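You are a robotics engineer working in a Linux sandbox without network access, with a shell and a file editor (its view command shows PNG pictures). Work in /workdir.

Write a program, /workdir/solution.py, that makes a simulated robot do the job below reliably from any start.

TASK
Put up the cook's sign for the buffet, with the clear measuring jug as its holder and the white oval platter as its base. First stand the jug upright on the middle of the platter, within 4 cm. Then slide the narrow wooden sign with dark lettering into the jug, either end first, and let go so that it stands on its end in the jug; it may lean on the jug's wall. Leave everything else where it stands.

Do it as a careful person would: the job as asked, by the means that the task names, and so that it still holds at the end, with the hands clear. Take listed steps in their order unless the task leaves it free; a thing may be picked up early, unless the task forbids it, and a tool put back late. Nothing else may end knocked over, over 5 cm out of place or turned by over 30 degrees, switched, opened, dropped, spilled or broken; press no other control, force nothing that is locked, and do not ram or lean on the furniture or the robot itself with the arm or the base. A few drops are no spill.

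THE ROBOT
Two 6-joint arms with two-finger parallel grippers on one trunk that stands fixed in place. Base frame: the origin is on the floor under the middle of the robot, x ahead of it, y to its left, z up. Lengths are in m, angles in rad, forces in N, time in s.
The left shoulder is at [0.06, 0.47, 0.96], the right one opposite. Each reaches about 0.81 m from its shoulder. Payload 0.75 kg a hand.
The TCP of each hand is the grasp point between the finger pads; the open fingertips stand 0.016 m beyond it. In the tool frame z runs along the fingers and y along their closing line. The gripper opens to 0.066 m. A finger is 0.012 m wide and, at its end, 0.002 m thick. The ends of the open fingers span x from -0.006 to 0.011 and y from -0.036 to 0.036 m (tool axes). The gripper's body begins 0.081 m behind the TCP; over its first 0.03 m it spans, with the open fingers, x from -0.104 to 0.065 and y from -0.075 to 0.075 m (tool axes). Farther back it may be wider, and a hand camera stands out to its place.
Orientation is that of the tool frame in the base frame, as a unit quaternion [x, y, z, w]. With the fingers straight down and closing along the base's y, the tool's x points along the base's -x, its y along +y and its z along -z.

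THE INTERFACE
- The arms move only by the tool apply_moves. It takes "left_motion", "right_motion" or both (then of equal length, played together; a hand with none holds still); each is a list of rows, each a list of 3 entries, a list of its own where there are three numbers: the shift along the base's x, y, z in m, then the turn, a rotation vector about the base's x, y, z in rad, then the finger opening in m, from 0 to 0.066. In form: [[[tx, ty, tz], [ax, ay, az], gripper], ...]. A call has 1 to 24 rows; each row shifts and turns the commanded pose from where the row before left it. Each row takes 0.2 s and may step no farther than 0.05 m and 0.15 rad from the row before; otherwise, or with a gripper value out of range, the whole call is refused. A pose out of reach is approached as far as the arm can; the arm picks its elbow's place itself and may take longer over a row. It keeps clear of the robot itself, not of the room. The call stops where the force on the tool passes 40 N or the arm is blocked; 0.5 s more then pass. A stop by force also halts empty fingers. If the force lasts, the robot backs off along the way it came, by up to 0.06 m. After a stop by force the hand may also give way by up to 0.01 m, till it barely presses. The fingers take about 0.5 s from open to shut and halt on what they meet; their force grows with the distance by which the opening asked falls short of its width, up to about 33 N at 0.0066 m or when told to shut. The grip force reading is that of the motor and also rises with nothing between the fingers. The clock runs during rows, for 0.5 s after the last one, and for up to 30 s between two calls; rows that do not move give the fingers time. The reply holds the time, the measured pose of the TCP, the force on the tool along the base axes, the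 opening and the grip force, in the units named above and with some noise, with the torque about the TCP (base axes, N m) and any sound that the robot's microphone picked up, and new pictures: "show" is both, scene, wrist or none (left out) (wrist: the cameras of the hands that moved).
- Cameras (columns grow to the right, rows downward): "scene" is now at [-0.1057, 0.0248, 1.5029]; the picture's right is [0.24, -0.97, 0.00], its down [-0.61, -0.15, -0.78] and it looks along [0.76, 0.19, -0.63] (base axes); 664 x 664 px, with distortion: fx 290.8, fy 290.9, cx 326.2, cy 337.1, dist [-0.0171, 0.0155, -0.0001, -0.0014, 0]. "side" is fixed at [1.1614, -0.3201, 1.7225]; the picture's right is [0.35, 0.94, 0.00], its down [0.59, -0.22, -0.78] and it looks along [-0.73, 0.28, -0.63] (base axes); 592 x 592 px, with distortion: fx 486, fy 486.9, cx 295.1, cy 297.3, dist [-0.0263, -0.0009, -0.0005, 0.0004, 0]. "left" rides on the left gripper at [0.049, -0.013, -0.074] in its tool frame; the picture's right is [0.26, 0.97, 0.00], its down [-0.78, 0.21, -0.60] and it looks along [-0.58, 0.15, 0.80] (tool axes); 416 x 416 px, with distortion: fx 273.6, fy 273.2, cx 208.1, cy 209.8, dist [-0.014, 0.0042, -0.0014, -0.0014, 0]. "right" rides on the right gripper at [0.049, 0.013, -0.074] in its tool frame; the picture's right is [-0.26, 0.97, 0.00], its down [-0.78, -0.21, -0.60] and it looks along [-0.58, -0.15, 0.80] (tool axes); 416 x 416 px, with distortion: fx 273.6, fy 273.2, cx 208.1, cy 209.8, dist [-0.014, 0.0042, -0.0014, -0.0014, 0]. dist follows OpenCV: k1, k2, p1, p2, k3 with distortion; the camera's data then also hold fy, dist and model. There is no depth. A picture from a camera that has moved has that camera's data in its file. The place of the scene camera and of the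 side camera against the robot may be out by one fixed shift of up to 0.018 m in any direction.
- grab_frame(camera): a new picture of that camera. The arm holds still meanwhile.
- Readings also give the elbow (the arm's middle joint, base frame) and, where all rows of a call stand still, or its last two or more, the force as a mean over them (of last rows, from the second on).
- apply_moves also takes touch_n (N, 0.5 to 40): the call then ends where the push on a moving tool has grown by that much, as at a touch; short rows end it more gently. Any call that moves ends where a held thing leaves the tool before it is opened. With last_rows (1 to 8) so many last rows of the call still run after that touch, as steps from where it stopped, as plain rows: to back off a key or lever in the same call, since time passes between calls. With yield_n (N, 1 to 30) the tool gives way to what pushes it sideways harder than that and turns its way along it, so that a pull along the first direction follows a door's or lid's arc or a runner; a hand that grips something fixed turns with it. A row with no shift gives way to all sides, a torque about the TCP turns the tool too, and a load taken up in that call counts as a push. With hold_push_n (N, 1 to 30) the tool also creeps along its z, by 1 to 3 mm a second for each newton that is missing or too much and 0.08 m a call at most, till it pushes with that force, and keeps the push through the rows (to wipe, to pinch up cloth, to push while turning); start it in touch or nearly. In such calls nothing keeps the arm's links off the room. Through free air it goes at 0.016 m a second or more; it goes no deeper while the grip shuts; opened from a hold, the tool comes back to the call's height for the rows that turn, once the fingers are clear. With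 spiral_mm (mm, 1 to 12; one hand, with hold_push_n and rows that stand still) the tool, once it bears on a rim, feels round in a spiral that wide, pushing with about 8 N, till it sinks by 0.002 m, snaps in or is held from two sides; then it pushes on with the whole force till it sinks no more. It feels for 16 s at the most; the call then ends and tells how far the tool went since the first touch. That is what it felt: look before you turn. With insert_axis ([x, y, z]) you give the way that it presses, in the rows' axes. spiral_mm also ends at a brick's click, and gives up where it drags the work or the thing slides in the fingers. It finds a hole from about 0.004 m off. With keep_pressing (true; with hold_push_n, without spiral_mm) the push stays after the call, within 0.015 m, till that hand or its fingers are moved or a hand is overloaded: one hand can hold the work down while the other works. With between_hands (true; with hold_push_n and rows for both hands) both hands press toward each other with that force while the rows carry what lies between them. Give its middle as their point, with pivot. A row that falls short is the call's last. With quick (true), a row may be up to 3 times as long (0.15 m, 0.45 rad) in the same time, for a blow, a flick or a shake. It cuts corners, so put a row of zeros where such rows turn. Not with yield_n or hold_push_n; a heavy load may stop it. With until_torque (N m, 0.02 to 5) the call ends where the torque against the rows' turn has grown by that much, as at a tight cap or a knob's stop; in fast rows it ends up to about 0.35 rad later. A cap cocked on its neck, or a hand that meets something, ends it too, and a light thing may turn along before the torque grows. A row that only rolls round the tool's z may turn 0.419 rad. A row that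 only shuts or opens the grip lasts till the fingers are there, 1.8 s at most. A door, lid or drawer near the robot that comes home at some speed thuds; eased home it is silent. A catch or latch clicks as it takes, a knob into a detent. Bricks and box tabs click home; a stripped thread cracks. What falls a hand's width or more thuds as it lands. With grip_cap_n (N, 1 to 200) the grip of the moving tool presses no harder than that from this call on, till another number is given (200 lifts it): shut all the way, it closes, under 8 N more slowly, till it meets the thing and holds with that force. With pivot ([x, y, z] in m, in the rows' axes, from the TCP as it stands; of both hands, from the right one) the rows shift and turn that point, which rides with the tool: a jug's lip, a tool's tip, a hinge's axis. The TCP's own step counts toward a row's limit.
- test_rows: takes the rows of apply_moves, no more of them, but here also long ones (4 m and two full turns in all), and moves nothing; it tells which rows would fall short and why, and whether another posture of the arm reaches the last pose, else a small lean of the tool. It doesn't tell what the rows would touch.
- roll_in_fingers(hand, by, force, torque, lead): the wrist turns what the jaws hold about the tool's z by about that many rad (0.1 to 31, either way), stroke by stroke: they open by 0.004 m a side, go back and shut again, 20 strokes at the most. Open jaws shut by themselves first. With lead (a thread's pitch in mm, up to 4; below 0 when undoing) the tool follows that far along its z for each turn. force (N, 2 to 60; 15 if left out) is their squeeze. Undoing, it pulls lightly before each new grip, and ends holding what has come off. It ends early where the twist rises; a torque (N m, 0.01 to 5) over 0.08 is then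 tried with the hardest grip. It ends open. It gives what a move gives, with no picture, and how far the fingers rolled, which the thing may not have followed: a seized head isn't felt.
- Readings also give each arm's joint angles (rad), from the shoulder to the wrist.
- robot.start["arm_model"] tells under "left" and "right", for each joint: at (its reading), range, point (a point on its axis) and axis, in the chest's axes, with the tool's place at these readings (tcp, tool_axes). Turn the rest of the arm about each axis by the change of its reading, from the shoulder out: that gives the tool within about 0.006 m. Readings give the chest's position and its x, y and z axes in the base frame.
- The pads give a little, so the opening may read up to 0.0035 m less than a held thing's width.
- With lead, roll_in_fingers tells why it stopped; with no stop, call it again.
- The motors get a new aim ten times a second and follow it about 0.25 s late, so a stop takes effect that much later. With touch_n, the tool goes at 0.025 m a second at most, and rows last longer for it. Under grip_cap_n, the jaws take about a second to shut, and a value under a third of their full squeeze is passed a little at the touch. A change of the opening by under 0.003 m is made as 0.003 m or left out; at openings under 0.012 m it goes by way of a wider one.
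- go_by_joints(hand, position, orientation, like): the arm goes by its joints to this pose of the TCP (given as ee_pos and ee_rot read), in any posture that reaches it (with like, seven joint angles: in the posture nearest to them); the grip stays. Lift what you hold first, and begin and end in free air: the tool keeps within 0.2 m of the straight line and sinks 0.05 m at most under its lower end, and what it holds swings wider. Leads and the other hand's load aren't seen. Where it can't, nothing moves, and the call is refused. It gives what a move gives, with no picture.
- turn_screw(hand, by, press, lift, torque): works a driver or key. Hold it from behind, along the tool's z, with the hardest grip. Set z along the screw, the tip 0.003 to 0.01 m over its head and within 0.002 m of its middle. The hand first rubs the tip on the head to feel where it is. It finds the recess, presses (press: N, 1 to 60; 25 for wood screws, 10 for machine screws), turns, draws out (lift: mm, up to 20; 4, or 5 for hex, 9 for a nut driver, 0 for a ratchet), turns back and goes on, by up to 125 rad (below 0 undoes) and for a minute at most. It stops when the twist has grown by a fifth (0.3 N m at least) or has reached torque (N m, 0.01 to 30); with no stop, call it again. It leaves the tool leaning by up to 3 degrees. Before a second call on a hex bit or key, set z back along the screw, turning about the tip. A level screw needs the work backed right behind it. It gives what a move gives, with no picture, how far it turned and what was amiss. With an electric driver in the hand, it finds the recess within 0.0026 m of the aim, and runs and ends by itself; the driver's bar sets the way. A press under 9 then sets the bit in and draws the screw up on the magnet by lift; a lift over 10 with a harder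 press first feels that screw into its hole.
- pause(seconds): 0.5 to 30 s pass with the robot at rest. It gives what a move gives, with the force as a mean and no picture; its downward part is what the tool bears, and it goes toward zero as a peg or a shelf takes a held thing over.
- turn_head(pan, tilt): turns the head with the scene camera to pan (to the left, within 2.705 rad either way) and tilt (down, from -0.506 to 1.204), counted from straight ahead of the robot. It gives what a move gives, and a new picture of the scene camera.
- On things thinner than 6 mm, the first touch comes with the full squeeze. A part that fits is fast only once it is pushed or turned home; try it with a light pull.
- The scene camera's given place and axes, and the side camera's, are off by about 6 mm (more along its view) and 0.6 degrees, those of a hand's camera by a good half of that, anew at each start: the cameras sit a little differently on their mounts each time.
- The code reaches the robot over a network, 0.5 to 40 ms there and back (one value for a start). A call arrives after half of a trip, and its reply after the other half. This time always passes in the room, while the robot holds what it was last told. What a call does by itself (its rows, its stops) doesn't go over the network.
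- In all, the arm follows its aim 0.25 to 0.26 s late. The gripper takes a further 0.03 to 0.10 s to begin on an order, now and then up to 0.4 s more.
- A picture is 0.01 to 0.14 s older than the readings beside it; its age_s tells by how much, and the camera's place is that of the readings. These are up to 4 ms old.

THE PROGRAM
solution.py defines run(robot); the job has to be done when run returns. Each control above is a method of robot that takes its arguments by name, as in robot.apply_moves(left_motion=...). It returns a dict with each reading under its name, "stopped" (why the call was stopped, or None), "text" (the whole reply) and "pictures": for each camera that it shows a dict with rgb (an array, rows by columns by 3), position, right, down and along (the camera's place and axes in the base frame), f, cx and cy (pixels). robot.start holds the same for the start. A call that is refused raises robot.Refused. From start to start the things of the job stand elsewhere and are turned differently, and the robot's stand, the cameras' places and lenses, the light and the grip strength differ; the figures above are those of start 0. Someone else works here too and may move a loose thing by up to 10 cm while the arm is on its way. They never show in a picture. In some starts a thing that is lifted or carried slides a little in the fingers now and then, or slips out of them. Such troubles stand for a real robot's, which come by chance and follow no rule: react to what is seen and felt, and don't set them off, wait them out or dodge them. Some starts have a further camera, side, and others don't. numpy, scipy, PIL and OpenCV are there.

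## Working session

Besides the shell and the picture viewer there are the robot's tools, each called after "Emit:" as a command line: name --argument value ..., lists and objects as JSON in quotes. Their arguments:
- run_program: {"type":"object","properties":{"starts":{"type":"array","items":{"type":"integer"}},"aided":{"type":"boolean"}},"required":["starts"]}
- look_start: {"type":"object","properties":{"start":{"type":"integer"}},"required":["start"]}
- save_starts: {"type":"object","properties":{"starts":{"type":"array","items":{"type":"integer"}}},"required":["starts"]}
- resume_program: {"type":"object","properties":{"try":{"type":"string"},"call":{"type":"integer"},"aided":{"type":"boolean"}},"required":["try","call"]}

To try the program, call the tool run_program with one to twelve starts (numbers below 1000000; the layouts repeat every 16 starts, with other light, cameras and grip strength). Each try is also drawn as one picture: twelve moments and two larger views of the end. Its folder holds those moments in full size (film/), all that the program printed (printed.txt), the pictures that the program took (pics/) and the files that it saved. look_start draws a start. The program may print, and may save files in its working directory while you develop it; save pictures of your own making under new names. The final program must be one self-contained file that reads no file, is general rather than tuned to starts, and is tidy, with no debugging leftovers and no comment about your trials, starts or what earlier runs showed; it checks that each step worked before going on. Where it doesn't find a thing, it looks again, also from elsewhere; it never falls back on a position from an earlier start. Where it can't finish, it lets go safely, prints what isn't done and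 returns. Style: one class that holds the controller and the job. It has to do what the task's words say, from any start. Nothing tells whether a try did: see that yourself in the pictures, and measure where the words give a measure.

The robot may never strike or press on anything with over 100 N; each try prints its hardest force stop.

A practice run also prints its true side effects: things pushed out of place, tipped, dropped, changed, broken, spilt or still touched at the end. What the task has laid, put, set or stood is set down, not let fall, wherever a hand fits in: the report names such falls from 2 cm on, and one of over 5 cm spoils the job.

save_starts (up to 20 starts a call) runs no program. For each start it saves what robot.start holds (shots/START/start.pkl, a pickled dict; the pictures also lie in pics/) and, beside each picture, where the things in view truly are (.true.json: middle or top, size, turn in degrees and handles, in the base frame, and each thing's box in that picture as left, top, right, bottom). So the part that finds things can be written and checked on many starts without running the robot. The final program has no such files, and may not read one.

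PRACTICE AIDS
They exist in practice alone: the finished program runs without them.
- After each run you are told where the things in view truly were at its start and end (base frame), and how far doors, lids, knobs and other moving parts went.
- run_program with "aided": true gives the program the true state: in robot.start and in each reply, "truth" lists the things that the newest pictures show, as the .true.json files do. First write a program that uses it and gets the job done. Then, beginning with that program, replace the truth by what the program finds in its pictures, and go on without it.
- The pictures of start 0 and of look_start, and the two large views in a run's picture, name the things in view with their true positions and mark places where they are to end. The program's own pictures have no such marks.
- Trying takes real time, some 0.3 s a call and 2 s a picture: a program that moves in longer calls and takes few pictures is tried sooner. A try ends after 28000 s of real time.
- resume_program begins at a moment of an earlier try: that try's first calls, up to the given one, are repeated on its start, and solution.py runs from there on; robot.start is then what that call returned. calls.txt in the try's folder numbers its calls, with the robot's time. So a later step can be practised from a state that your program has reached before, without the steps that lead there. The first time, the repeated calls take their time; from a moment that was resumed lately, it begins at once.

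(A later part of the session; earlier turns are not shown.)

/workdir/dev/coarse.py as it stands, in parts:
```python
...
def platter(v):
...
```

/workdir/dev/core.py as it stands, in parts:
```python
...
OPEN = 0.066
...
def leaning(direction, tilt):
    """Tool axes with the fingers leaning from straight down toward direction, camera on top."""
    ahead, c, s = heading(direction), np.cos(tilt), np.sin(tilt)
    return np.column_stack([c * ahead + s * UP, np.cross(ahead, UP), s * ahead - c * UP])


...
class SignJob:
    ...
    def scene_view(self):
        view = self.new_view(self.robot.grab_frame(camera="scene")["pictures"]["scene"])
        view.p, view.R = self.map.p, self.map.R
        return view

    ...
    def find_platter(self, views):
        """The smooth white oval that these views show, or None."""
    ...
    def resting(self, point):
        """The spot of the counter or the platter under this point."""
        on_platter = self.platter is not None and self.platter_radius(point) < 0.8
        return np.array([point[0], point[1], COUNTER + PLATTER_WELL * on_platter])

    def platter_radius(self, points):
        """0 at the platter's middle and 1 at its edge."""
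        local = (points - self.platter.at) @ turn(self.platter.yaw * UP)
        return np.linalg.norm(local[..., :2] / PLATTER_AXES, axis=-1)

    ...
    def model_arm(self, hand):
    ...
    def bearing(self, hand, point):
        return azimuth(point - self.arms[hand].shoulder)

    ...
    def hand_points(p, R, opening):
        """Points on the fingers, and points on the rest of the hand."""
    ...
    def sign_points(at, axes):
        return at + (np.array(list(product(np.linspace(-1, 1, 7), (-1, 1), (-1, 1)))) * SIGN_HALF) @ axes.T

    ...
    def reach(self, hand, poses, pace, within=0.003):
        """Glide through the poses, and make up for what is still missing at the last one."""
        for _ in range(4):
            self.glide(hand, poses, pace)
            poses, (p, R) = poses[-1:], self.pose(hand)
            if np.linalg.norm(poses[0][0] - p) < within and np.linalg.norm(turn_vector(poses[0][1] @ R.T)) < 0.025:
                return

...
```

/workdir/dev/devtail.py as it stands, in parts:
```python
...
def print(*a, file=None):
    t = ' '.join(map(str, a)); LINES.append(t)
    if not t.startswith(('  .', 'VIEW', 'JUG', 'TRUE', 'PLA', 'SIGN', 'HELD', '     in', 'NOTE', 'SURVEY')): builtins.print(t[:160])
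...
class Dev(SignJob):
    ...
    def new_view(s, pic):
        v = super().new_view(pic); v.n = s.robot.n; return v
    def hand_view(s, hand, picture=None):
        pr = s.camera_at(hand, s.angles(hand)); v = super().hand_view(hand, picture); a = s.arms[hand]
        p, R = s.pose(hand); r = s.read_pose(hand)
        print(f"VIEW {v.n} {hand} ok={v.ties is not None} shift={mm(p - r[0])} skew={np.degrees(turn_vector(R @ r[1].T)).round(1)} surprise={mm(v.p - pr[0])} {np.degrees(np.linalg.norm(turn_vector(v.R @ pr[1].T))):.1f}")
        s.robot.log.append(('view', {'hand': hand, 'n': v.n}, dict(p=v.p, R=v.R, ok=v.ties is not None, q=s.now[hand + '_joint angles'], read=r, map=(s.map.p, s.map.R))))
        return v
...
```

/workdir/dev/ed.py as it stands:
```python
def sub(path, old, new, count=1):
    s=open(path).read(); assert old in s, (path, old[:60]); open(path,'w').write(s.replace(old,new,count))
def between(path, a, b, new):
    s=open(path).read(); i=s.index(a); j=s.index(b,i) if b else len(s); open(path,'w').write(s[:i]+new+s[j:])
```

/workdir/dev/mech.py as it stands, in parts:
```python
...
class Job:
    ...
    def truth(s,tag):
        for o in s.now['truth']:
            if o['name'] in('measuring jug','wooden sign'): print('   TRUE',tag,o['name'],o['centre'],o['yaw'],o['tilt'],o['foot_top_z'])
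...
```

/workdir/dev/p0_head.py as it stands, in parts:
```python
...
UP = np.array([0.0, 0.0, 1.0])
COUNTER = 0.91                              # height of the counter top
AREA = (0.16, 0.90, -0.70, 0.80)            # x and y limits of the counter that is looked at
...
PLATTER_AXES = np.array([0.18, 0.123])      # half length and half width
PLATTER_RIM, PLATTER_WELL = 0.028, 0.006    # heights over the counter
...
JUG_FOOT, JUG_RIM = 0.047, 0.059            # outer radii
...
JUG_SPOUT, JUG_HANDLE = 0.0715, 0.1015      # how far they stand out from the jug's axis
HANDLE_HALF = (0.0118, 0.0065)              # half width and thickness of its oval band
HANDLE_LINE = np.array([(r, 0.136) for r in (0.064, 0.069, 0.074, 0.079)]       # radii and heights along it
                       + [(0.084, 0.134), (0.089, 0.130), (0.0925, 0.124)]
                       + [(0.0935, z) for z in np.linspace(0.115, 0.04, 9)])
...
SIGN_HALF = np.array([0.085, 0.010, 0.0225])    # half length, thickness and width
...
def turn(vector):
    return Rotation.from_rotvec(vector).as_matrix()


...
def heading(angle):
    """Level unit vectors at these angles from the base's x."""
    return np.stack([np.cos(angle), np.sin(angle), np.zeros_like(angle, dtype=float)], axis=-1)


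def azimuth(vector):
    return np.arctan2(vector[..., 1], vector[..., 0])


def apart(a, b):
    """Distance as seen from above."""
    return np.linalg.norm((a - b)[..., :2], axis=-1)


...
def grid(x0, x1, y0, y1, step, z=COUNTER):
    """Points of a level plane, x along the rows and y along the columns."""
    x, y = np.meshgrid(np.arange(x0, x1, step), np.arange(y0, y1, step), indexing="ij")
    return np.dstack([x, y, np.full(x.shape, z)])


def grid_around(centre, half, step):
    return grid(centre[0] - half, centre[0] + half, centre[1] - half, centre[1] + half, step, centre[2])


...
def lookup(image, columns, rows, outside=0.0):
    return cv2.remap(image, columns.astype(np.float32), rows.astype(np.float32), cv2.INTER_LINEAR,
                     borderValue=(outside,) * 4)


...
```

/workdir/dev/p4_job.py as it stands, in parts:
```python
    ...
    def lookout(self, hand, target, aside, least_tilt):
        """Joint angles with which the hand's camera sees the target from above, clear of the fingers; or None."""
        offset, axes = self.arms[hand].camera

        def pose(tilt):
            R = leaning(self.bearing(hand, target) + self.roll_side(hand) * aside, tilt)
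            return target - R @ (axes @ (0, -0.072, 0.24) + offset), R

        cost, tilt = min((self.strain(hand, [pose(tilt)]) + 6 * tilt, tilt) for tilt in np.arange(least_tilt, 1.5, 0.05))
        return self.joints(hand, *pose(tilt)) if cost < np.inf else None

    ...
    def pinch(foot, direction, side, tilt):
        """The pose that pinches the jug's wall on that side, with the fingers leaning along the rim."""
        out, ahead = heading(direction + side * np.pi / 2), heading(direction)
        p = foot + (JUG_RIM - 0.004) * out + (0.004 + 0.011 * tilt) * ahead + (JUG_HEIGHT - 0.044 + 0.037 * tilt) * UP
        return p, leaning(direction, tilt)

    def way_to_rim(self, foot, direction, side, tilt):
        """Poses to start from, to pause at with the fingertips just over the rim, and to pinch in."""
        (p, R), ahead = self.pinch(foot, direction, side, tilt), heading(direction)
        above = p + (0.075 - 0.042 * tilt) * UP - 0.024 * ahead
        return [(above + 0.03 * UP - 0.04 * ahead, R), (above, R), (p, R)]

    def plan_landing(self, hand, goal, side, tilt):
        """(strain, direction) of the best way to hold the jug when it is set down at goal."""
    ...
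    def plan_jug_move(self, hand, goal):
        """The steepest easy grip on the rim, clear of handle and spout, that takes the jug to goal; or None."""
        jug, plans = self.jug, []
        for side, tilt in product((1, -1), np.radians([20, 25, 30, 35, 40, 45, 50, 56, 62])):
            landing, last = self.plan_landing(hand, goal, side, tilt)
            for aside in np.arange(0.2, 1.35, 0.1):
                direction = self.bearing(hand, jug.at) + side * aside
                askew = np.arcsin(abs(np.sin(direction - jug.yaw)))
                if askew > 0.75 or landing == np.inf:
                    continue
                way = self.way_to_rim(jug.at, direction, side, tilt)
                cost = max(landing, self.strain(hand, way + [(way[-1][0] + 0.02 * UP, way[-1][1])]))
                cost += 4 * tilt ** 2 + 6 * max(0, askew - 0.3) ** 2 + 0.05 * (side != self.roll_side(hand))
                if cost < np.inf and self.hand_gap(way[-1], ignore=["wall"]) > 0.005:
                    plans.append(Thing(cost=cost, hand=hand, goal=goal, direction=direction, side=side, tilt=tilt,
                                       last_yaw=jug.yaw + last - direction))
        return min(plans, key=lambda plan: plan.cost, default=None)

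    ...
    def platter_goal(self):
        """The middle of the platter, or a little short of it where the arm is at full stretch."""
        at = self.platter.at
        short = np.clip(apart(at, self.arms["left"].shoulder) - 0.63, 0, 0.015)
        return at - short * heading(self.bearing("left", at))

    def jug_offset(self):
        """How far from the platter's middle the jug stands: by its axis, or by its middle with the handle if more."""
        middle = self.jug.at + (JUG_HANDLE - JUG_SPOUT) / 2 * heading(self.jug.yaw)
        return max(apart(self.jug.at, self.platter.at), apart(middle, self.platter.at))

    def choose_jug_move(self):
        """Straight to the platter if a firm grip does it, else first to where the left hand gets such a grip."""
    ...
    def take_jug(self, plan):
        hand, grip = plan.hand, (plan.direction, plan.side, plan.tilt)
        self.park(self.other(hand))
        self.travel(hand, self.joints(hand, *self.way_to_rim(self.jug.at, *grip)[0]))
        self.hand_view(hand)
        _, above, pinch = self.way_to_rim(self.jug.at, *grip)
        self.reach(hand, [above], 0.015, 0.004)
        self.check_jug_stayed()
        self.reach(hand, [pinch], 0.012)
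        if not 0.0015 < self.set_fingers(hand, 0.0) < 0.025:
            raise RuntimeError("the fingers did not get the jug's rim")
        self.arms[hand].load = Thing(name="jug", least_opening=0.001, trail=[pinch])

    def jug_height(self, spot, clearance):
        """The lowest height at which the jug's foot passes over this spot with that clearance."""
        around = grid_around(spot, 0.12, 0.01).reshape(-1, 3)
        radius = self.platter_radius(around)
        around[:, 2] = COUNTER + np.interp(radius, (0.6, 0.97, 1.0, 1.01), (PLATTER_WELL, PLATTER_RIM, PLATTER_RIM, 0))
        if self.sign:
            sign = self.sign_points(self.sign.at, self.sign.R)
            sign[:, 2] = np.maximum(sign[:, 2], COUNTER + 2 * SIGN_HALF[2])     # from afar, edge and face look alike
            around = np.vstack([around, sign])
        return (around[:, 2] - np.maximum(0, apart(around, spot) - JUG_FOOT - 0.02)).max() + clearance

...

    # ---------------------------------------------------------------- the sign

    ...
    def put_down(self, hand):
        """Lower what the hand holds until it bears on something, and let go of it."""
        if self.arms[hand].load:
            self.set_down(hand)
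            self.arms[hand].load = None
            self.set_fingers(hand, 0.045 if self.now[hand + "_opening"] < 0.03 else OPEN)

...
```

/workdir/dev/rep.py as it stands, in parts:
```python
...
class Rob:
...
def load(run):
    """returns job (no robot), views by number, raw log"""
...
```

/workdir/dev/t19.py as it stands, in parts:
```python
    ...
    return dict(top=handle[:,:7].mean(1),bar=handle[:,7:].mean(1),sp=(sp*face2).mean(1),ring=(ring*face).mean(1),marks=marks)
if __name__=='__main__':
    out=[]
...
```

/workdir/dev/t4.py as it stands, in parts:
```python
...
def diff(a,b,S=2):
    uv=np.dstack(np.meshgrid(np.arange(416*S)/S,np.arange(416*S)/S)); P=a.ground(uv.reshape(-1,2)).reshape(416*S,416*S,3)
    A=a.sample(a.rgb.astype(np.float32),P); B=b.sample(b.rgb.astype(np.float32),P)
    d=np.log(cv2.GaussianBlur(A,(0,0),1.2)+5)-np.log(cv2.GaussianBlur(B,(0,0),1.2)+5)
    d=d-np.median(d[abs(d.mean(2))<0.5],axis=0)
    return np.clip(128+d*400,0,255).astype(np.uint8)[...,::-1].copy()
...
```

```bash
cd /workdir/dev; cat devtail.py; cat ed.py; cat rep.py; cat build.py
```

```text
# ======== development wrapper
import pickle, time, traceback
np.set_printoptions(precision=3, suppress=True, linewidth=200)
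import builtins
LINES = []
def print(*a, file=None):
    t = ' '.join(map(str, a)); LINES.append(t)
    if not t.startswith(('  .', 'VIEW', 'JUG', 'TRUE', 'PLA', 'SIGN', 'HELD', '     in', 'NOTE', 'SURVEY')): builtins.print(t[:160])
class Spy:
    def __init__(s, robot):
        s.r = robot; s.start = robot.start; s.Refused = robot.Refused; s.log = [('start', {}, robot.start)]; s.truth = {}; s.note(robot.start); s.n = 0
    def note(s, r):
        for o in r.get('truth') or []: s.truth[o['name']] = o
    def __getattr__(s, name):
        def call(**kw):
            r = getattr(s.r, name)(**kw); s.log.append((name, kw, r)); s.n += 1
            if r.get('pictures'): s.note(r)
            h = kw.get('hand') or ('left' if 'left_motion' in kw else 'right' if 'right_motion' in kw else None)
            if h and 'time' in r:
                extra = {k: v for k, v in kw.items() if k not in ('hand', 'left_motion', 'right_motion', 'position', 'orientation', 'like')}
                print(f"  . {s.n} {name[:5]} {h} t={r['time']} p={r[h+'_ee_pos']} F={r[h+'_contact_force']} o={r[h+'_opening']} q={np.round(r[h+'_joint angles'],2).tolist()} {extra or ''} {r['stopped'] or ''}".replace(', ', ','))
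                for k in r:
                    if k not in s.start and k not in ('pictures',) and 'mean force' not in k and 'joints allow' not in k: print('  . key', k, r[k])
            return r
        return call
def mm(v): return (np.asarray(v) * 1000).round(1)
class Dev(SignJob):
    def tj(s):
        j = s.robot.truth.get('measuring jug')
        if not j: return None
        y = np.radians(j['yaw']); return np.array(j['centre']) - 0.015 * heading(y), y, j['tilt']
    def vi(s, v): return getattr(v, 'n', 0)
    def new_view(s, pic):
        v = super().new_view(pic); v.n = s.robot.n; return v
    def hand_view(s, hand, picture=None):
        pr = s.camera_at(hand, s.angles(hand)); v = super().hand_view(hand, picture); a = s.arms[hand]
        p, R = s.pose(hand); r = s.read_pose(hand)
        print(f"VIEW {v.n} {hand} ok={v.ties is not None} shift={mm(p - r[0])} skew={np.degrees(turn_vector(R @ r[1].T)).round(1)} surprise={mm(v.p - pr[0])} {np.degrees(np.linalg.norm(turn_vector(v.R @ pr[1].T))):.1f}")
        s.robot.log.append(('view', {'hand': hand, 'n': v.n}, dict(p=v.p, R=v.R, ok=v.ties is not None, q=s.now[hand + '_joint angles'], read=r, map=(s.map.p, s.map.R))))
        return v
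    def find_jug(s, view, others, near, *a, **k):
        f = super().find_jug(view, others, near, *a, **k); t = s.tj()
        err = f" err={mm(f.at - t[0])[:2]} yawerr={(3 * f.turns.argmax() - np.degrees(t[1]) + 180) % 360 - 180:.0f} tilt={t[2]}" if t else ''
        print(f"JUG view {view.n} at={f.at} score={f.score:.2f} handle={f.turns.max():.2f}@{3 * f.turns.argmax()}{err}")
        s.robot.log.append(('find_jug', {}, dict(view=view.n, others=[o.n for o in others], near=near, at=f.at, truth=t, platter=s.platter)))
        return f
    def find_platter(s, views):
        f = super().find_platter(views); t = s.robot.truth.get('serving platter')
        print('PLATTER', [v.n for v in views], f and f"at={f.at} yaw={np.degrees(f.yaw):.0f} score={f.score:.2f}", f and t and f"err={mm(f.at - t['centre'])[:2]}")
        return f
    def report_sign(s, tag, views, f):
        t = s.robot.truth.get('wooden sign')
        print(tag, [v.n for v in views], f and f"at={f.at} d={f.R[:, 0]} up={f.R[2]} ov={np.round(f.overlaps, 2)}", f and t and f"err={mm(f.at - t['centre'])} yaw={t['yaw']} tilt={t['tilt']}")
    def find_sign(s, views, *a, **k):
        f = super().find_sign(views, *a, **k); s.report_sign('SIGN', views, f); return f
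    def check_held_sign(s):
        l = s.arms['left'].load; b = l.at.copy(), l.R[:, 0].copy(); nom = s.held_sign(s.pose('left'))
        f = super().check_held_sign(); s.report_sign('HELD', [], f); t = s.robot.truth.get('wooden sign')
        print('     in hand', mm(b[0]), '->', mm(l.at), 'angle', np.degrees([np.arctan2(-b[1][0], b[1][2]), np.arctan2(-l.R[0, 0], l.R[2, 0])]).round(1), t and f"nominal err={mm(nom[0] - t['centre'])}")
        return f
    def plan_jug_move(s, hand, goal):
        p = super().plan_jug_move(hand, goal)
        print('PLAN jug', hand, goal, p and f"cost={p.cost:.2f} tilt={np.degrees(p.tilt):.0f} aside={p.direction - s.bearing(hand, s.jug.at):.2f} side={p.side} askew={np.degrees(np.arcsin(abs(np.sin(p.direction - s.jug.yaw)))):.0f}"); return p
    def plan_sign_grip(s, *a, **k):
        p = super().plan_sign_grip(*a, **k); print(f"PLAN grip cost={p.cost:.2f} end={p.end} tilt={np.degrees(p.tilt):.0f} open={p.opening:.3f}"); return p
    def plan_insertion(s, *a, **k):
        p = super().plan_insertion(*a, **k); print(f"PLAN insert cost={p.cost:.2f} aside={p.direction - s.bearing('left', s.jug.at):.2f} lean={p.lean}"); return p
    def survey_jug(s, hand, near):
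        jug, views = super().survey_jug(hand, near); t = s.tj()
        print('SURVEY', hand, near[:2], [v.n for v in views], jug and f"{jug.at[:2]} yaw={np.degrees(jug.yaw):.0f}", jug and t and f"err={mm(jug.at - t[0])[:2]} {(np.degrees(jug.yaw - t[1]) + 180) % 360 - 180:.0f}")
        return jug, views
    def check_jug_stayed(s):
        print('NOTE stayed?'); super().check_jug_stayed()
    def find_standing_sign(s, views):
        f = super().find_standing_sign(views); s.report_sign('SIGN standing', views, f); return f
    def look(s):
        super().look(); print(f"NOTE look offset={s.jug_offset():.3f} stands={s.sign_stands} t={s.now['time']}")
    def glide(s, hand, poses, *a, **k):
        super().glide(hand, poses, *a, **k); p, R = s.pose(hand); print(f"  . miss {mm(p - poses[-1][0])} {np.degrees(np.linalg.norm(turn_vector(R @ poses[-1][1].T))):.1f}")
    def carry_jug(s, *a):
        r = super().carry_jug(*a); s.true_now('carried'); return r
    def choose_jug_move(s):
        p = super().choose_jug_move(); print('CHOSE', p.hand, p.goal, f"{np.degrees(p.tilt):.0f}"); return p
    def true_now(s, tag):
        if s.robot.start.get('truth'):
            print('TRUE', tag, s.robot.n, s.now['left_opening'], s.now['right_opening'], *[f"{o['name'][-4:]} {o['centre']} yaw={o['yaw']} tilt={o['tilt']} z={o['foot_top_z'][0]}" for o in s.now.get('truth', []) if o['name'] in ('measuring jug', 'wooden sign')])
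    def set_fingers(s, hand, opening):
        s.true_now('before fingers'); w = super().set_fingers(hand, opening); s.true_now(f'fingers {opening:.3f}->{w}'); return w
    def set_down(s, hand, *a, **k):
        s.true_now('before set_down'); return super().set_down(hand, *a, **k)
def run(robot):
    spy = Spy(robot); t = time.process_time()
    try: Dev(spy).run()
    except Exception: traceback.print_exc(file=__import__('sys').stdout); raise
    finally:
        print('cpu', time.process_time() - t); pickle.dump(spy.log, open('log.pkl', 'wb')); open('full.txt', 'w').write('\n'.join(LINES) + '\n')
def sub(path, old, new, count=1):
    s=open(path).read(); assert old in s, (path, old[:60]); open(path,'w').write(s.replace(old,new,count))
def between(path, a, b, new):
    s=open(path).read(); i=s.index(a); j=s.index(b,i) if b else len(s); open(path,'w').write(s[:i]+new+s[j:])
import pickle, sys, numpy as np, cv2
sys.path.insert(0,'/workdir/dev')
import importlib
rd=lambda n: open('/workdir/dev/'+n).read()
exec(rd('p0_head.py')+'\nclass SignJob:\n'+rd('p1_cam.py')+rd('p2_find.py')+rd('p3_arm.py')+rd('p4_job.py'))
np.set_printoptions(precision=3, suppress=True, linewidth=200)
class Rob:
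    pass
def load(run):
    """returns job (no robot), views by number, raw log"""
    log=pickle.load(open(f'/workdir/runs/{run}/log.pkl','rb'))
    job=SignJob.__new__(SignJob); job.robot=Rob(); job.robot.start=log[0][2]; job.now=log[0][2]
    job.arms={h:job.model_arm(h) for h in ('left','right')}; job.platter=job.jug=job.sign=None
    job.map=job.new_view(log[0][2]['pictures']['scene']); job.map.n=0; job.map.cam='scene'
    views={0:job.map}; n=0; truth={o['name']:o for o in log[0][2].get('truth') or []}; job.map.truth=dict(truth)
    last=[e for e in log if e[0]=='view'][-1][2]['map']; job.map.p,job.map.R=last
    for name,kw,r in log[1:]:
        if name=='view':
            if kw['n']>0: v=views[kw['n']]; v.p,v.R,v.q,v.read=r['p'],r['R'],r['q'],r['read']; v.ok=r['ok']
        elif name in('find_jug','note'): pass
        else:
            n+=1
            for o in r.get('truth') or []: truth[o['name']]=o
            for cam,pic in (r.get('pictures') or {}).items():
                v=job.new_view(pic); v.n=n; v.cam=cam; v.truth=dict(truth); views[n]=v
                if cam=='scene':
                    v.p=v.read_p+job.map.p-job.map.read_p; v.R=v.read_R@job.map.read_R.T@job.map.R
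    return job,views,log
def true_jug(v):
    j=v.truth['measuring jug']; y=np.radians(j['yaw']); at=np.array(j['centre'])-0.015*heading(y); at[2]=j['foot_top_z'][0]
    return at,y
import sys
rd=lambda n: open('/workdir/dev/'+n).read()
src=rd('p0_head.py')+'\nclass SignJob:\n'+rd('p1_cam.py')+rd('p2_find.py')+rd('p3_arm.py')+rd('p4_job.py')
open('/workdir/dev/core.py','w').write(src)
open('/workdir/solution.py','w').write(src+('' if 'final' in sys.argv else rd('devtail.py')))
```

```bash
cd /workdir; python3 - <<'E'
import json,glob,numpy as np,cv2
t=json.load(open('shots/0/pics/000_scene.true.json')) if glob.glob('shots/0/pics/000_scene.true.json') else None
print(glob.glob('shots/0/*'),glob.glob('shots/0/pics/*'))
print(json.dumps(t)[:1500] if t else None)
E
cat dev/t26.py | head -40; ls runs | tail -15
```

```text
['shots/0/start.pkl', 'shots/0/pics'] ['shots/0/pics/000_scene.png', 'shots/0/pics/000_left.json', 'shots/0/pics/000_left.png', 'shots/0/pics/000_side.true.json', 'shots/0/pics/000_scene.json', 'shots/0/pics/000_scene.true.json', 'shots/0/pics/000_right.true.json', 'shots/0/pics/000_right.png', 'shots/0/pics/000_left.true.json', 'shots/0/pics/000_side.json', 'shots/0/pics/000_right.json', 'shots/0/pics/000_side.png']
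{"time_s": 0.0, "things": [{"name": "measuring jug", "centre": [0.527, -0.018, 0.982], "size": [0.173, 0.12, 0.145], "yaw": -97.0, "tilt": 0, "foot_top_z": [0.91, 1.055], "handles": [[0.517, -0.097, 0.99]], "box": [362, 315, 425, 378]}, {"name": "serving platter", "centre": [0.62, 0.32, 0.924], "size": [0.36, 0.246, 0.028], "yaw": -90.0, "tilt": 0, "foot_top_z": [0.91, 0.938], "box": [237, 306, 342, 353]}, {"name": "wooden sign", "centre": [0.429, 0.228, 0.932], "size": [0.17, 0.02, 0.045], "yaw": 113.0, "tilt": 0, "foot_top_z": [0.91, 0.955], "box": [266, 361, 328, 384]}, {"name": "dial", "centre": [0.67, -0.41, 0.958], "moves": "turns", "axis": [0.0, 0.0, -1.0], "pivot": [0.67, -0.41, 0.949], "now": 0.0, "shut_open": [0.0, 355.0], "box": [511, 336, 536, 354]}, {"name": "kitchen timer", "centre": [0.67, -0.41, 0.927], "size": [0.062, 0.062, 0.034], "yaw": -105.0, "tilt": 0, "foot_top_z": [0.91, 0.944], "box": [507, 344, 533, 362]}]}
import pickle,sys,numpy as np
from scipy.spatial.transform import Rotation as Ro
np.set_printoptions(precision=1,suppress=True,linewidth=200)
for run in sys.argv[1:]:
    log=pickle.load(open(f'{run}/log.pkl','rb')); line=[]; ref=None
    for name,kw,r in log:
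        if name in('view','find_jug','note') or 'time' not in r: continue
        hs=[h for h in('left','right') if 0.001<r[h+'_opening']<.012]; j=[o for o in r.get('truth',[]) if o['name']=='measuring jug']
        if hs and j and 'hold_push_n' not in kw:
            h=hs[0]; d=r[h+'_ee_pos'][2]-j[0]['centre'][2]; t=np.degrees(np.arccos(-Ro.from_quat(r[h+'_ee_rot']).as_matrix()[2,2]))
            if ref is None: ref=d; line.append(f'[{h[0]}{t:.0f}]')
            else: line.append(f"{(d-ref)*1000:.0f}/{j[0]['tilt']}")
        elif not hs: ref=None
    print(run[-8:],*line)
010_start0
010_start10
010_start3
010_start7
011_start0
011_start10
011_start11
011_start12
011_start13
011_start14
011_start15
011_start5
011_start6
011_start8
012_start5
```

```bash
cd /workdir; cat > dev/t28.py <<'E'
import json,glob,numpy as np,cv2
ims=[]
for s in range(16):
    th={}
    for k in range(s,76,16):
        for f in glob.glob(f'shots/{k}/pics/*.true.json'):
            for o in json.load(open(f))['things']:
                if 'size' in o and k==s: th[o['name']]=o
    im=np.full((270,400,3),255,np.uint8)
    P=lambda x,y:(int((0.8-y)*285),int((1.0-x)*285))
    for n,o in th.items():
        y=np.radians(o['yaw']); R=np.array([[np.cos(y),-np.sin(y)],[np.sin(y),np.cos(y)]]); h=np.array(o['size'][:2])/2
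        if n=='serving platter': pts=[R@(h*[np.cos(a),np.sin(a)]) for a in np.linspace(0,6.28,40)]
        elif n=='measuring jug': pts=[R@(0.059*np.array([np.cos(a),np.sin(a)])-[0.015,0]) for a in np.linspace(0,6.28,30)]+[R@[0.0865,0]]
        else: pts=[R@(h*c) for c in([1,1],[1,-1],[-1,-1],[-1,1])]
        pts=np.array([P(*(p+o['centre'][:2])) for p in pts])
        col={'serving platter':(150,150,150),'measuring jug':(255,0,0),'wooden sign':(0,140,0)}.get(n,(0,0,200))
        cv2.polylines(im,[pts],True,col,1,cv2.LINE_AA)
        if col==(0,0,200): cv2.putText(im,f"{n[-9:]} {o['foot_top_z'][1]-0.91:.2f}",P(*o['centre'][:2]),0,0.35,(0,0,0),1,cv2.LINE_AA)
    for y in(.47,-.47): cv2.circle(im,P(0.06,y),4,(0,0,0),-1)
    cv2.putText(im,str(s),(3,14),0,0.5,(0,0,0),1); cv2.rectangle(im,(0,0),(399,269),(0,0,0))
    ims.append(im)
cv2.imwrite('lay.png',np.vstack([np.hstack(ims[i:i+4]) for i in range(0,16,4)]))
E
rm -f lay.png; python3 dev/t28.py
```

```text
(no output)
```

View /workdir/lay.png

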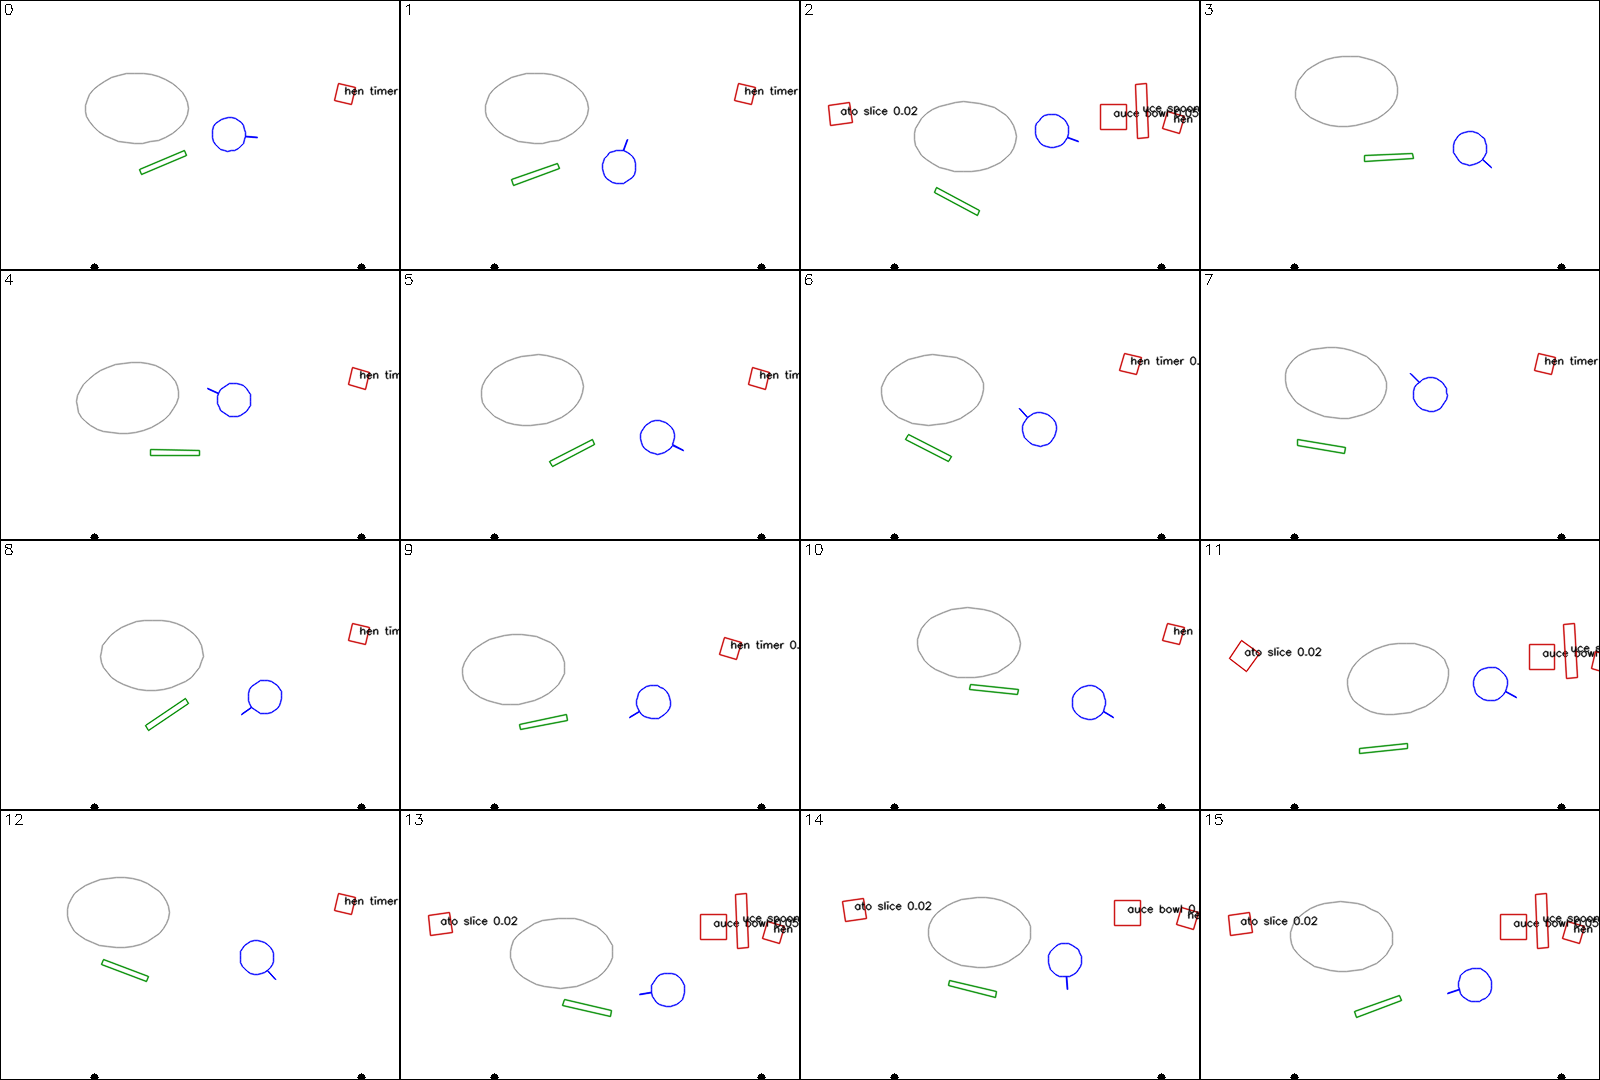

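```bash
cd /workdir; cat > dev/t29.py <<'E'
import sys; sys.path.insert(0,'/workdir/dev')
from rep import *
import time
for run in sys.argv[1:]:
    job,views,log=load(run); out=[]
    for n,v in views.items():
        if v.cam=='scene':
            f=job.find_platter([v]); t=v.truth['serving platter']['centre']
            out.append(f"{n}:{np.linalg.norm((f.at-t)[:2])*1000:.0f}/{f.score:.2f}" if f else f"{n}:none")
    print(run,*out,flush=True)
job,views,log=load(sys.argv[1])
for tilt in np.arange(0.5,1.5,0.1):
    offset,axes=job.arms['left'].camera; R=leaning(0.,tilt); p=np.array([.5,0,.125])-R@(axes@(0,-.072,.24)+offset)
    print(f"{tilt:.1f}",np.vstack(job.hand_points(p,R,OPEN))[:,2].min().round(3),p.round(3))
E
python3 dev/t29.py 011_start0 011_start6 011_start8 011_start10 011_start11 011_start12 011_start13 011_start14 011_start15 010_start3 010_start7
```

```text
011_start0 0:6/0.74 1:6/0.74 13:6/0.75 18:8/0.74 30:none 42:8/0.74 54:none 59:6/0.56 69:6/0.62 87:6/0.61 90:4/0.61 92:4/0.61 101:6/0.55
011_start6 0:10/0.85 1:10/0.84 17:13/0.84 32:10/0.85 44:16/0.51 49:13/0.65 59:13/0.71 80:10/0.68 83:10/0.70 85:10/0.70 93:13/0.62
011_start8 0:7/0.75 1:7/0.75 10:7/0.76 23:7/0.75 36:none 41:8/0.61 51:8/0.64 70:1/0.61 74:1/0.62 76:4/0.62 84:8/0.57
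011_start10 0:1/0.73 1:1/0.73 13:1/0.74 18:4/0.73 30:1/0.74 42:1/0.73 55:none 67:8/0.68 83:4/0.67 88:9/0.54 98:1/0.62 117:1/0.62 121:4/0.61 123:9/0.61 133:1/0.57
011_start11 0:4/0.82 1:4/0.82 13:4/0.81 28:4/0.78 40:8/0.42 45:4/0.79 59:none 66:4/0.62 75:4/0.72 96:4/0.72 102:4/0.68 120:4/0.72 132:4/0.72 144:4/0.72 156:4/0.72 168:4/0.72
011_start12 0:6/0.68 1:6/0.68 10:6/0.68 22:4/0.68 34:none 40:8/0.52 49:12/0.56 71:9/0.53 75:12/0.55 77:12/0.55 85:9/0.48
011_start13 0:7/0.86 1:9/0.85 12:9/0.86 25:7/0.75 37:7/0.48 42:9/0.64 51:7/0.71 69:9/0.67 72:7/0.69 74:7/0.70 83:7/0.63
011_start14 0:3/0.83 1:3/0.83 10:3/0.83 22:3/0.81 46:none 51:6/0.67 61:3/0.73 79:3/0.70 82:6/0.69 84:6/0.69 93:6/0.65
011_start15 0:5/0.77 1:5/0.77 12:5/0.77 24:5/0.77 36:none 41:16/0.59 50:10/0.64 69:10/0.60 72:10/0.63 74:10/0.63 83:13/0.56
010_start3 0:4/0.76 1:4/0.75 13:4/0.75 18:1/0.76 30:4/0.76 35:4/0.75 51:4/0.76 56:4/0.75 74:4/0.75 88:4/0.76 103:none 108:4/0.75 120:none 125:4/0.76 137:none 149:5/0.69 161:5/0.58 166:5/0.59 176:4/0.64 192:4/0.63 196:4/0.62 198:4/0.62 206:4/0.56
010_start7 0:5/0.78 1:9/0.78 13:9/0.78 18:9/0.78 44:9/0.78 56:9/0.78 69:none 74:10/0.61 85:9/0.66 101:9/0.63 104:9/0.65 106:9/0.65 115:10/0.57
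0.5 0.266 [0.453 0.01  0.282]
0.6 0.261 [0.437 0.01  0.276]
0.7 0.254 [0.423 0.01  0.269]
0.8 0.247 [0.409 0.01  0.261]
0.9 0.226 [0.396 0.01  0.251]
1.0 0.201 [0.383 0.01  0.24 ]
1.1 0.176 [0.373 0.01  0.228]
1.2 0.15 [0.363 0.01  0.215]
1.3 0.124 [0.355 0.01  0.2  ]
1.4 0.098 [0.348 0.01  0.186]
```

```bash
cd /workdir; for r in runs/011_* runs/010_start3 runs/010_start7; do echo $r $(grep '^PLATTER' $r/full.txt | sed -E 's/PLATTER (\[[^]]*\]).*score=([0-9.]+) err=(.*)/\1:\2\3/' | tr -s ' ' | head -9); done; ls runs/011_start6/pics | head -40
```

```text
runs/011_start0 [1]:0.74[-4. 0.] [1, 4, 6]:0.75[-4. -4.] [18]:0.74[-8. 0.] [18, 21, 23]:0.78[-4. 0.] [42]:0.74[-8. 0.] [42, 45, 47]:0.76[-4. -4.] [59, 60]:0.55[-4. -4.] [69]:0.62[ 4. -4.] [69, 72, 74]:0.78[-4. 0.]
runs/011_start10 [1]:0.71[ 5. -8.] [1, 4, 6]:0.74[5. 0.] [18]:0.73[1. 4.] [18, 21, 23]:0.73[1. 4.] [42]:0.73[1. 0.] [42, 45, 47]:0.75[-3. 0.] [67]:0.68[-7. 4.] [67, 70, 72, 74, 76]:0.83[-7. 0.] [88, 89]:0.52[-7. 0.]
runs/011_start11 [1]:0.80[3. 3.] [1, 4, 6]:0.81[-1. 3.] [28]:0.78[3. 3.] [28, 31, 33]:0.78[-1. 3.] [45]:0.79[3. 3.] [45, 48, 50, 52]:0.80[-1. 3.] [66, 67]:0.60[-1. 3.] [75]:0.72[3. 3.] [75, 78, 80]:0.81[-5. 3.]
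runs/011_start12 [1]:0.67[ 4. -1.] [1, 4, 6]:0.68[-4. -5.] [22]:0.68[-4. -1.] [22, 25, 27]:0.68[-4. -1.] [40, 41]:0.52[-4. -1.] [49]:0.56[ 8. -9.] [49, 52, 54]:0.78[-4. -1.] [85]:0.48[ 8. -5.] [85, 88, 90]:0.69[-4. -1.]
runs/011_start13 [1]:0.84[2. 3.] [1, 4, 6]:0.87[6. 3.] [25]:0.75[6. 3.] [25, 28, 30]:0.79[6. 3.] [42, 43]:0.62[6. 7.] [51]:0.71[6. 3.] [51, 54, 56]:0.82[2. 3.] [83]:0.63[6. 3.] [83, 86, 88]:0.74[2. 3.]
runs/011_start14 [1]:0.84[2. 2.] [1, 4, 6]:0.85[-2. 2.] [22]:0.81[ 2. -2.] [22, 25, 27, 29, 31, 36, 41]:0.86[ 2. -2.] [51, 52]:0.69[6. 2.] [61]:0.73[ 2. -2.] [61, 64, 66]:0.84[-2. -2.] [93]:0.65[ 6. -2.] [93, 96, 98]:0.73[-2. -2.]
runs/011_start15 [1]:0.76[1. 1.] [1, 4, 6]:0.77[5. 1.] [24]:0.77[5. 1.] [24, 27, 29]:0.77[5. 1.] [41, 42]:0.56[9. 5.] [50]:0.64[9. 5.] [50, 53, 55]:0.80[5. 1.] [83]:0.56[13. 1.] [83, 86, 88]:0.68[5. 1.]
runs/011_start5 [1]:0.71[10. -8.] [1, 4, 6]:0.69[ 6. -4.] [25]:0.69[ 2. -4.] [25, 28, 30]:0.69[ 2. -4.] [42]:0.69[-2. -4.] [42, 45, 47]:0.72[-2. -4.] [60, 61]:0.55[ 3. -4.] [64, 65]:0.55[ 7. -4.] [73]:0.54[-5. -7.]
runs/011_start6 [1]:0.79[1. 1.] [1, 4, 6, 8, 10]:0.85[9. 5.] [32]:0.85[5. 9.] [32, 35, 37]:0.85[5. 5.] [49, 50]:0.60[5. 5.] [59]:0.71[9. 9.] [59, 62, 64]:0.78[1. 5.] [93]:0.62[9. 9.] [93, 96, 98]:0.68[1. 5.]
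runs/011_start8 [1]:0.77[4. 1.] [1, 4, 6]:0.78[ 0. -7.] [23]:0.75[ 0. -7.] [23, 26, 28, 30, 32]:0.81[ 0. -7.] [41, 42]:0.63[ 4. -3.] [51]:0.64[ 4. -7.] [51, 54, 56]:0.80[ 0. -7.] [84]:0.57[8. 1.] [84, 87, 89]:0.70[ 0. -7.]
runs/010_start3 [1]:0.75[ 0. -1.] [1, 4, 6]:0.77[ 4. -1.] [18]:0.76[ 4. -1.] [18, 21, 23]:0.76[ 4. -1.] [35]:0.75[ 4. -1.] [35, 38, 40, 42, 44]:0.75[ 4. -1.] [56]:0.75[ 4. -1.] [56, 59, 61, 63, 65, 70]:0.75[ 4. -1.] [88]:0.76[ 4. -1.]
runs/010_start7 [1]:0.75[-12. 1.] [1, 4, 6]:0.79[0. 1.] [18]:0.78[0. 9.] [18, 21, 23, 25, 27, 32, 37]:0.81[0. 5.] [56]:0.78[0. 9.] [56, 59, 61]:0.79[0. 5.] [74, 75]:0.61[0. 5.] [85]:0.66[0. 9.] [85, 88, 90]:0.81[-4. 5.]
000_left.json
000_left.png
000_right.json
000_right.png
000_scene.json
000_scene.png
000_side.json
000_side.png
001_scene.json
001_scene.png
004_left.json
004_left.png
007_left.json
007_left.png
009_left.json
009_left.png
012_left.json
012_left.png
018_right.json
018_right.png
021_scene.json
021_scene.png
039_scene.json
039_scene.png
042_left.json
042_left.png
045_left.json
045_left.png
051_left.json
051_left.png
053_scene.json
053_scene.png
059_scene.json
059_scene.png
060_left.json
060_left.png
071_scene.json
071_scene.png
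074_left.json
074_left.png
```

```bash
cd /workdir/dev; mkdir -p old/v3; cp p*.py devtail.py old/v3/; python3 - <<'E'
from ed import *
f='p4_job.py'
sub(f,"np.radians([20, 25, 30, 35, 40, 45, 50, 56, 62])","np.radians([27, 31, 35, 40, 45, 50, 56, 62])")
sub(f,"for tilt in np.arange(least_tilt, 1.5, 0.05))","for tilt in np.arange(least_tilt, 1.16, 0.05))")
sub(f,'''        self.arms[hand].load = Thing(name="jug", least_opening=0.001, trail=[pinch])
''','''        self.arms[hand].load = Thing(name="jug", least_opening=0.001, trail=[pinch], at=self.jug.at,
                                     direction=plan.direction, handle=self.jug.yaw - plan.direction)
''')
between(f,"    def jug_height(","    # ---------------------------------------------------------------- the sign",'''    def relief(self, spots, radius):
        """How high the platter or the sign stands over the counter within radius of each spot."""
        step = 0.005
        points = grid(*AREA, step)
        heights = np.interp(self.platter_radius(points), (0.6, 0.97, 1.0, 1.01), (PLATTER_WELL, PLATTER_RIM, PLATTER_RIM, 0))
        if self.sign:
            corners = self.sign_points(self.sign.at, self.sign.R) - points[0, 0]
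            top = max(corners[:, 2].max(), 2 * SIGN_HALF[2])        # from afar, edge and face look alike
            cv2.fillConvexPoly(heights, cv2.convexHull(np.int32(corners[:, 1::-1] / step + 0.5)), top)
        disc = cv2.getStructuringElement(cv2.MORPH_ELLIPSE, (2 * round(radius / step) + 1,) * 2)
        cells = (spots - points[0, 0]) / step
        return lookup(cv2.dilate(heights, disc), cells[..., 1], cells[..., 0]).reshape(spots.shape[:-1])

    def jug_route(self, hand, first, last):
        """Spots on the curve from first to last that crosses the fewest bumps, in reach and off the counter's edge."""
        shoulder, share = self.arms[hand].shoulder, np.linspace(0, 1, 40)[:, None]
        bends = grid_around((first + last) / 2, 0.6 * apart(first, last), 0.06 * apart(first, last)).reshape(-1, 1, 3)
        curves = (1 - share) ** 2 * first + 2 * share * (1 - share) * bends + share ** 2 * last
        toll = 1 + 100 * self.relief(curves, JUG_FOOT + 0.025)
        toll += 100 * np.maximum(0, apart(curves, shoulder) - max(apart(first, shoulder), apart(last, shoulder)))
        toll += 100 * np.maximum(0, min(first[0], last[0]) - curves[..., 0])
        steps = apart(np.diff(curves, axis=1, prepend=curves[:, :1]), 0)
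        best = (toll * steps).sum(axis=1).argmin()
        gone = steps[best].cumsum()
        marks = np.linspace(0, gone[-1], int(gone[-1] / 0.018) + 2)
        return np.column_stack([np.interp(marks, gone, column) for column in curves[best].T])

    def carry_jug(self, plan, goal):
        """Take the held jug a stretch toward goal: low over all the bare counter ahead, else a little way over the bumps."""
        hand, load = plan.hand, self.arms[plan.hand].load
        strain, last = self.plan_landing(hand, goal, plan.side, plan.tilt)
        if strain == np.inf:
            raise RuntimeError("the jug's place is out of reach")
        spots = self.jug_route(hand, load.at, goal)
        bearings = self.bearing(hand, spots)
        directions = bearings + np.linspace(load.direction - bearings[0], last - bearings[-1], len(spots))
        under_foot = self.relief(spots, JUG_FOOT + 0.02)
        under_handle = self.relief(spots + HANDLE_LINE[-1, 0] * heading(directions + load.handle), 0.03)
        heights = np.maximum(under_foot, under_handle - HANDLE_END)
        bare = np.cumprod(under_foot < 0.001).sum()
        if bare > 2:
            count, heights = bare, heights + 0.008
        else:
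            clearance = np.interp(plan.tilt, np.radians([35, 50]), (0.018, 0.008))
            count, heights = (6 if len(spots) > 7 else 7), np.maximum.accumulate(heights[::-1])[::-1] + clearance
        spots[:, 2] = COUNTER + heights
        poses = [self.pinch(spot, direction, plan.side, plan.tilt) for spot, direction in zip(spots[:count], directions)]
        self.glide(hand, poses[:1], 0.008)
        self.glide(hand, poses[1:], 0.025)
        load.at, load.direction = self.resting(spots[len(poses) - 1]), directions[len(poses) - 1]
        if under_foot[len(poses) - 1] < PLATTER_WELL + 0.005:
            load.trail, self.expected = [self.pinch(load.at, load.direction, plan.side, plan.tilt)], [load.at]

    def watch_platter(self, hand):
        """Follow the platter if it has moved, unless the jug may have pushed it."""
        seen = self.find_platter([self.scene_view(), self.hand_view(hand)])
        if seen and apart(seen.at, self.platter.at) > 0.02:
            self.platter = seen
            if self.platter_radius(self.arms[hand].load.at) > 1:
                raise RuntimeError("the platter has moved")

    def move_jug(self):
        plan = self.choose_jug_move()
        self.take_jug(plan)
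        hand, load, relay = plan.hand, self.arms[plan.hand].load, self.platter_radius(plan.goal) > 1
        for _ in range(10):
            goal = plan.goal if relay else self.platter_goal() - (JUG_HANDLE - JUG_SPOUT) / 4 * heading(plan.last_yaw)
            if apart(load.at, goal) < 0.005:
                break
            self.carry_jug(plan, goal)
            self.watch_platter(hand)
        else:
            raise RuntimeError("the jug does not get to its place")
        self.jug, self.expected = Thing(at=goal, yaw=load.direction + load.handle), [goal]
        way = self.way_to_rim(goal, load.direction, plan.side, plan.tilt)
        self.reach(hand, [(way[-1][0] + 0.01 * UP, way[-1][1])], 0.008, 0.005)
        self.put_down(hand)
        self.glide(hand, way[1::-1], 0.015)

''')
sub('p0_head.py',"HANDLE_HALF = (0.0118","HANDLE_END = 0.033                          # height of the handle's free end over the foot\nHANDLE_HALF = (0.0118")
E
cat > t30.py <<'E'
# offline plan of the jug's route on true layouts
import sys,json,glob,pickle; sys.path.insert(0,'/workdir/dev')
from rep import *
import time
def make(s):
    st=pickle.load(open(f'/workdir/shots/{s}/start.pkl','rb'))
    job=SignJob.__new__(SignJob); job.robot=Rob(); job.robot.start=job.now=st
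    job.arms={h:job.model_arm(h) for h in ('left','right')}
    job.map=job.scene=job.new_view(st['pictures']['scene'])
    th={o['name']:o for f in glob.glob(f'/workdir/shots/{s}/pics/*.true.json') for o in json.load(open(f))['things']}
    p,j,g=th['serving platter'],th['measuring jug'],th['wooden sign']; y=np.radians(j['yaw'])
    job.platter=Thing(at=np.array(p['centre'][:2]+[COUNTER+PLATTER_WELL]),yaw=np.radians(p['yaw']))
    job.jug=Thing(at=np.array(j['centre'][:2]+[COUNTER])-0.015*heading(y),yaw=y)
    job.sign=Thing(at=np.array(g['centre']),R=turn(np.radians(g['yaw'])*UP)); job.expected=[]
    return job
P=lambda p:(int((0.65-p[1])*420),int((0.8-p[0])*420))
def draw(job):
    im=np.full((250,400,3),255,np.uint8)
    cv2.polylines(im,[np.array([P(job.platter.at+turn(job.platter.yaw*UP)@(np.append(PLATTER_AXES,0)*heading(a))) for a in np.linspace(0,6.28,40)])],True,(130,130,130),1,cv2.LINE_AA)
    cv2.fillConvexPoly(im,cv2.convexHull(np.array([P(p) for p in job.sign_points(job.sign.at,job.sign.R)])),(0,140,0))
    cv2.rectangle(im,(0,0),(399,249),(0,0,0)); return im
if __name__=='__main__':
  ims=[]
  for s in range(16):
    job=make(s); im=draw(job); txt=[]; t=time.time()
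    for rnd in range(3):
        plan=job.choose_jug_move(); arm=job.arms[plan.hand]; legs=[]
        def take(plan): arm.load=Thing(name='jug',trail=[],at=job.jug.at,direction=plan.direction,handle=job.jug.yaw-plan.direction)
        def glide(hand,poses,pace=0):
            if pace!=0.025: return
            legs.append((len(poses),job.strain(hand,poses)))
            for p,R in poses:
                d=azimuth(R[:,2]); foot=p-job.pinch(np.zeros(3),d,plan.side,plan.tilt)[0]; h=foot[2]-COUNTER
                col=(255,150,0) if h<0.012 else (0,180,255) if h<0.03 else (0,0,255) if h<0.05 else (200,0,200)
                cv2.circle(im,P(foot),int(JUG_FOOT*420),col,1,cv2.LINE_AA); cv2.circle(im,P(foot+0.0935*heading(d+arm.load.handle)),2,col,-1)
        job.take_jug=take; job.glide=glide; job.watch_platter=job.put_down=lambda h:None; job.reach=lambda *a:None
        job.move_jug(); txt.append(f"{plan.hand[0]}{np.degrees(plan.tilt):.0f} "+' '.join(f"{n}/{c:.1f}" for n,c in legs))
        if job.jug_offset()<0.031: break
    print(s,txt,f"{job.jug_offset():.3f} {time.time()-t:.1f}s",flush=True); cv2.putText(im,str(s),(3,14),0,0.5,(0,0,0),1); ims.append(im)
  cv2.imwrite('/workdir/lay.png',np.vstack([np.hstack(ims[i:i+4]) for i in range(0,16,4)]))
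E
rm -f ../lay.png; python3 t30.py
```

```text
0 ['r40 8/0.3', 'l27 5/0.0 4/0.0 5/0.2 5/0.2 4/0.0'] 0.008 0.6s
1 ['l27 7/0.0 5/0.0 5/0.0 4/0.0'] 0.008 0.2s
2 ['r31 10/0.0', 'l27 5/0.0 5/0.0 4/0.0'] 0.008 0.5s
3 ['r27 7/0.0', 'l40 9/0.4 5/0.0 5/0.0 6/0.0', 'l35 5/0.0 5/0.0 2/0.3'] 0.021 0.8s
4 ['r40 11/0.2', 'l27 11/0.0 5/0.0 5/0.0 4/0.0'] 0.008 0.5s
5 ['r27 7/0.0', 'l27 9/0.0 5/0.0 5/0.0 5/0.0'] 0.008 0.6s
6 ['r27 4/0.0', 'l27 7/0.0 5/0.0 5/0.0 3/0.0'] 0.008 0.5s
7 ['r56 10/0.4', 'l27 7/0.0 5/0.0 5/0.0 4/0.0'] 0.008 0.5s
8 ['r27 9/0.0', 'l27 5/0.0 5/0.0 5/0.0 4/0.0'] 0.008 0.5s
9 ['r27 6/0.0', 'l27 11/0.0 5/0.0 5/0.0 4/0.0'] 0.008 0.6s
10 ['r27 12/0.0', 'l35 3/0.0 5/0.9 5/0.9 5/0.5 3/0.3'] 0.012 0.5s
11 ['r27 15/0.0', 'l27 3/0.0 5/0.0 5/0.0 2/0.0'] 0.008 0.5s
12 ['r27 8/0.2', 'l27 11/0.0 5/0.0 5/0.0 4/0.0'] 0.008 0.5s
13 ['r27 9/0.0', 'l27 5/0.0 5/0.0 4/0.0'] 0.008 0.5s
14 ['r27 10/0.0', 'l27 3/0.0 5/0.0 5/0.0 3/0.1'] 0.008 0.5s
15 ['r27 9/0.0', 'l27 9/0.0 5/0.0 5/0.0 4/0.0'] 0.008 0.6s
```

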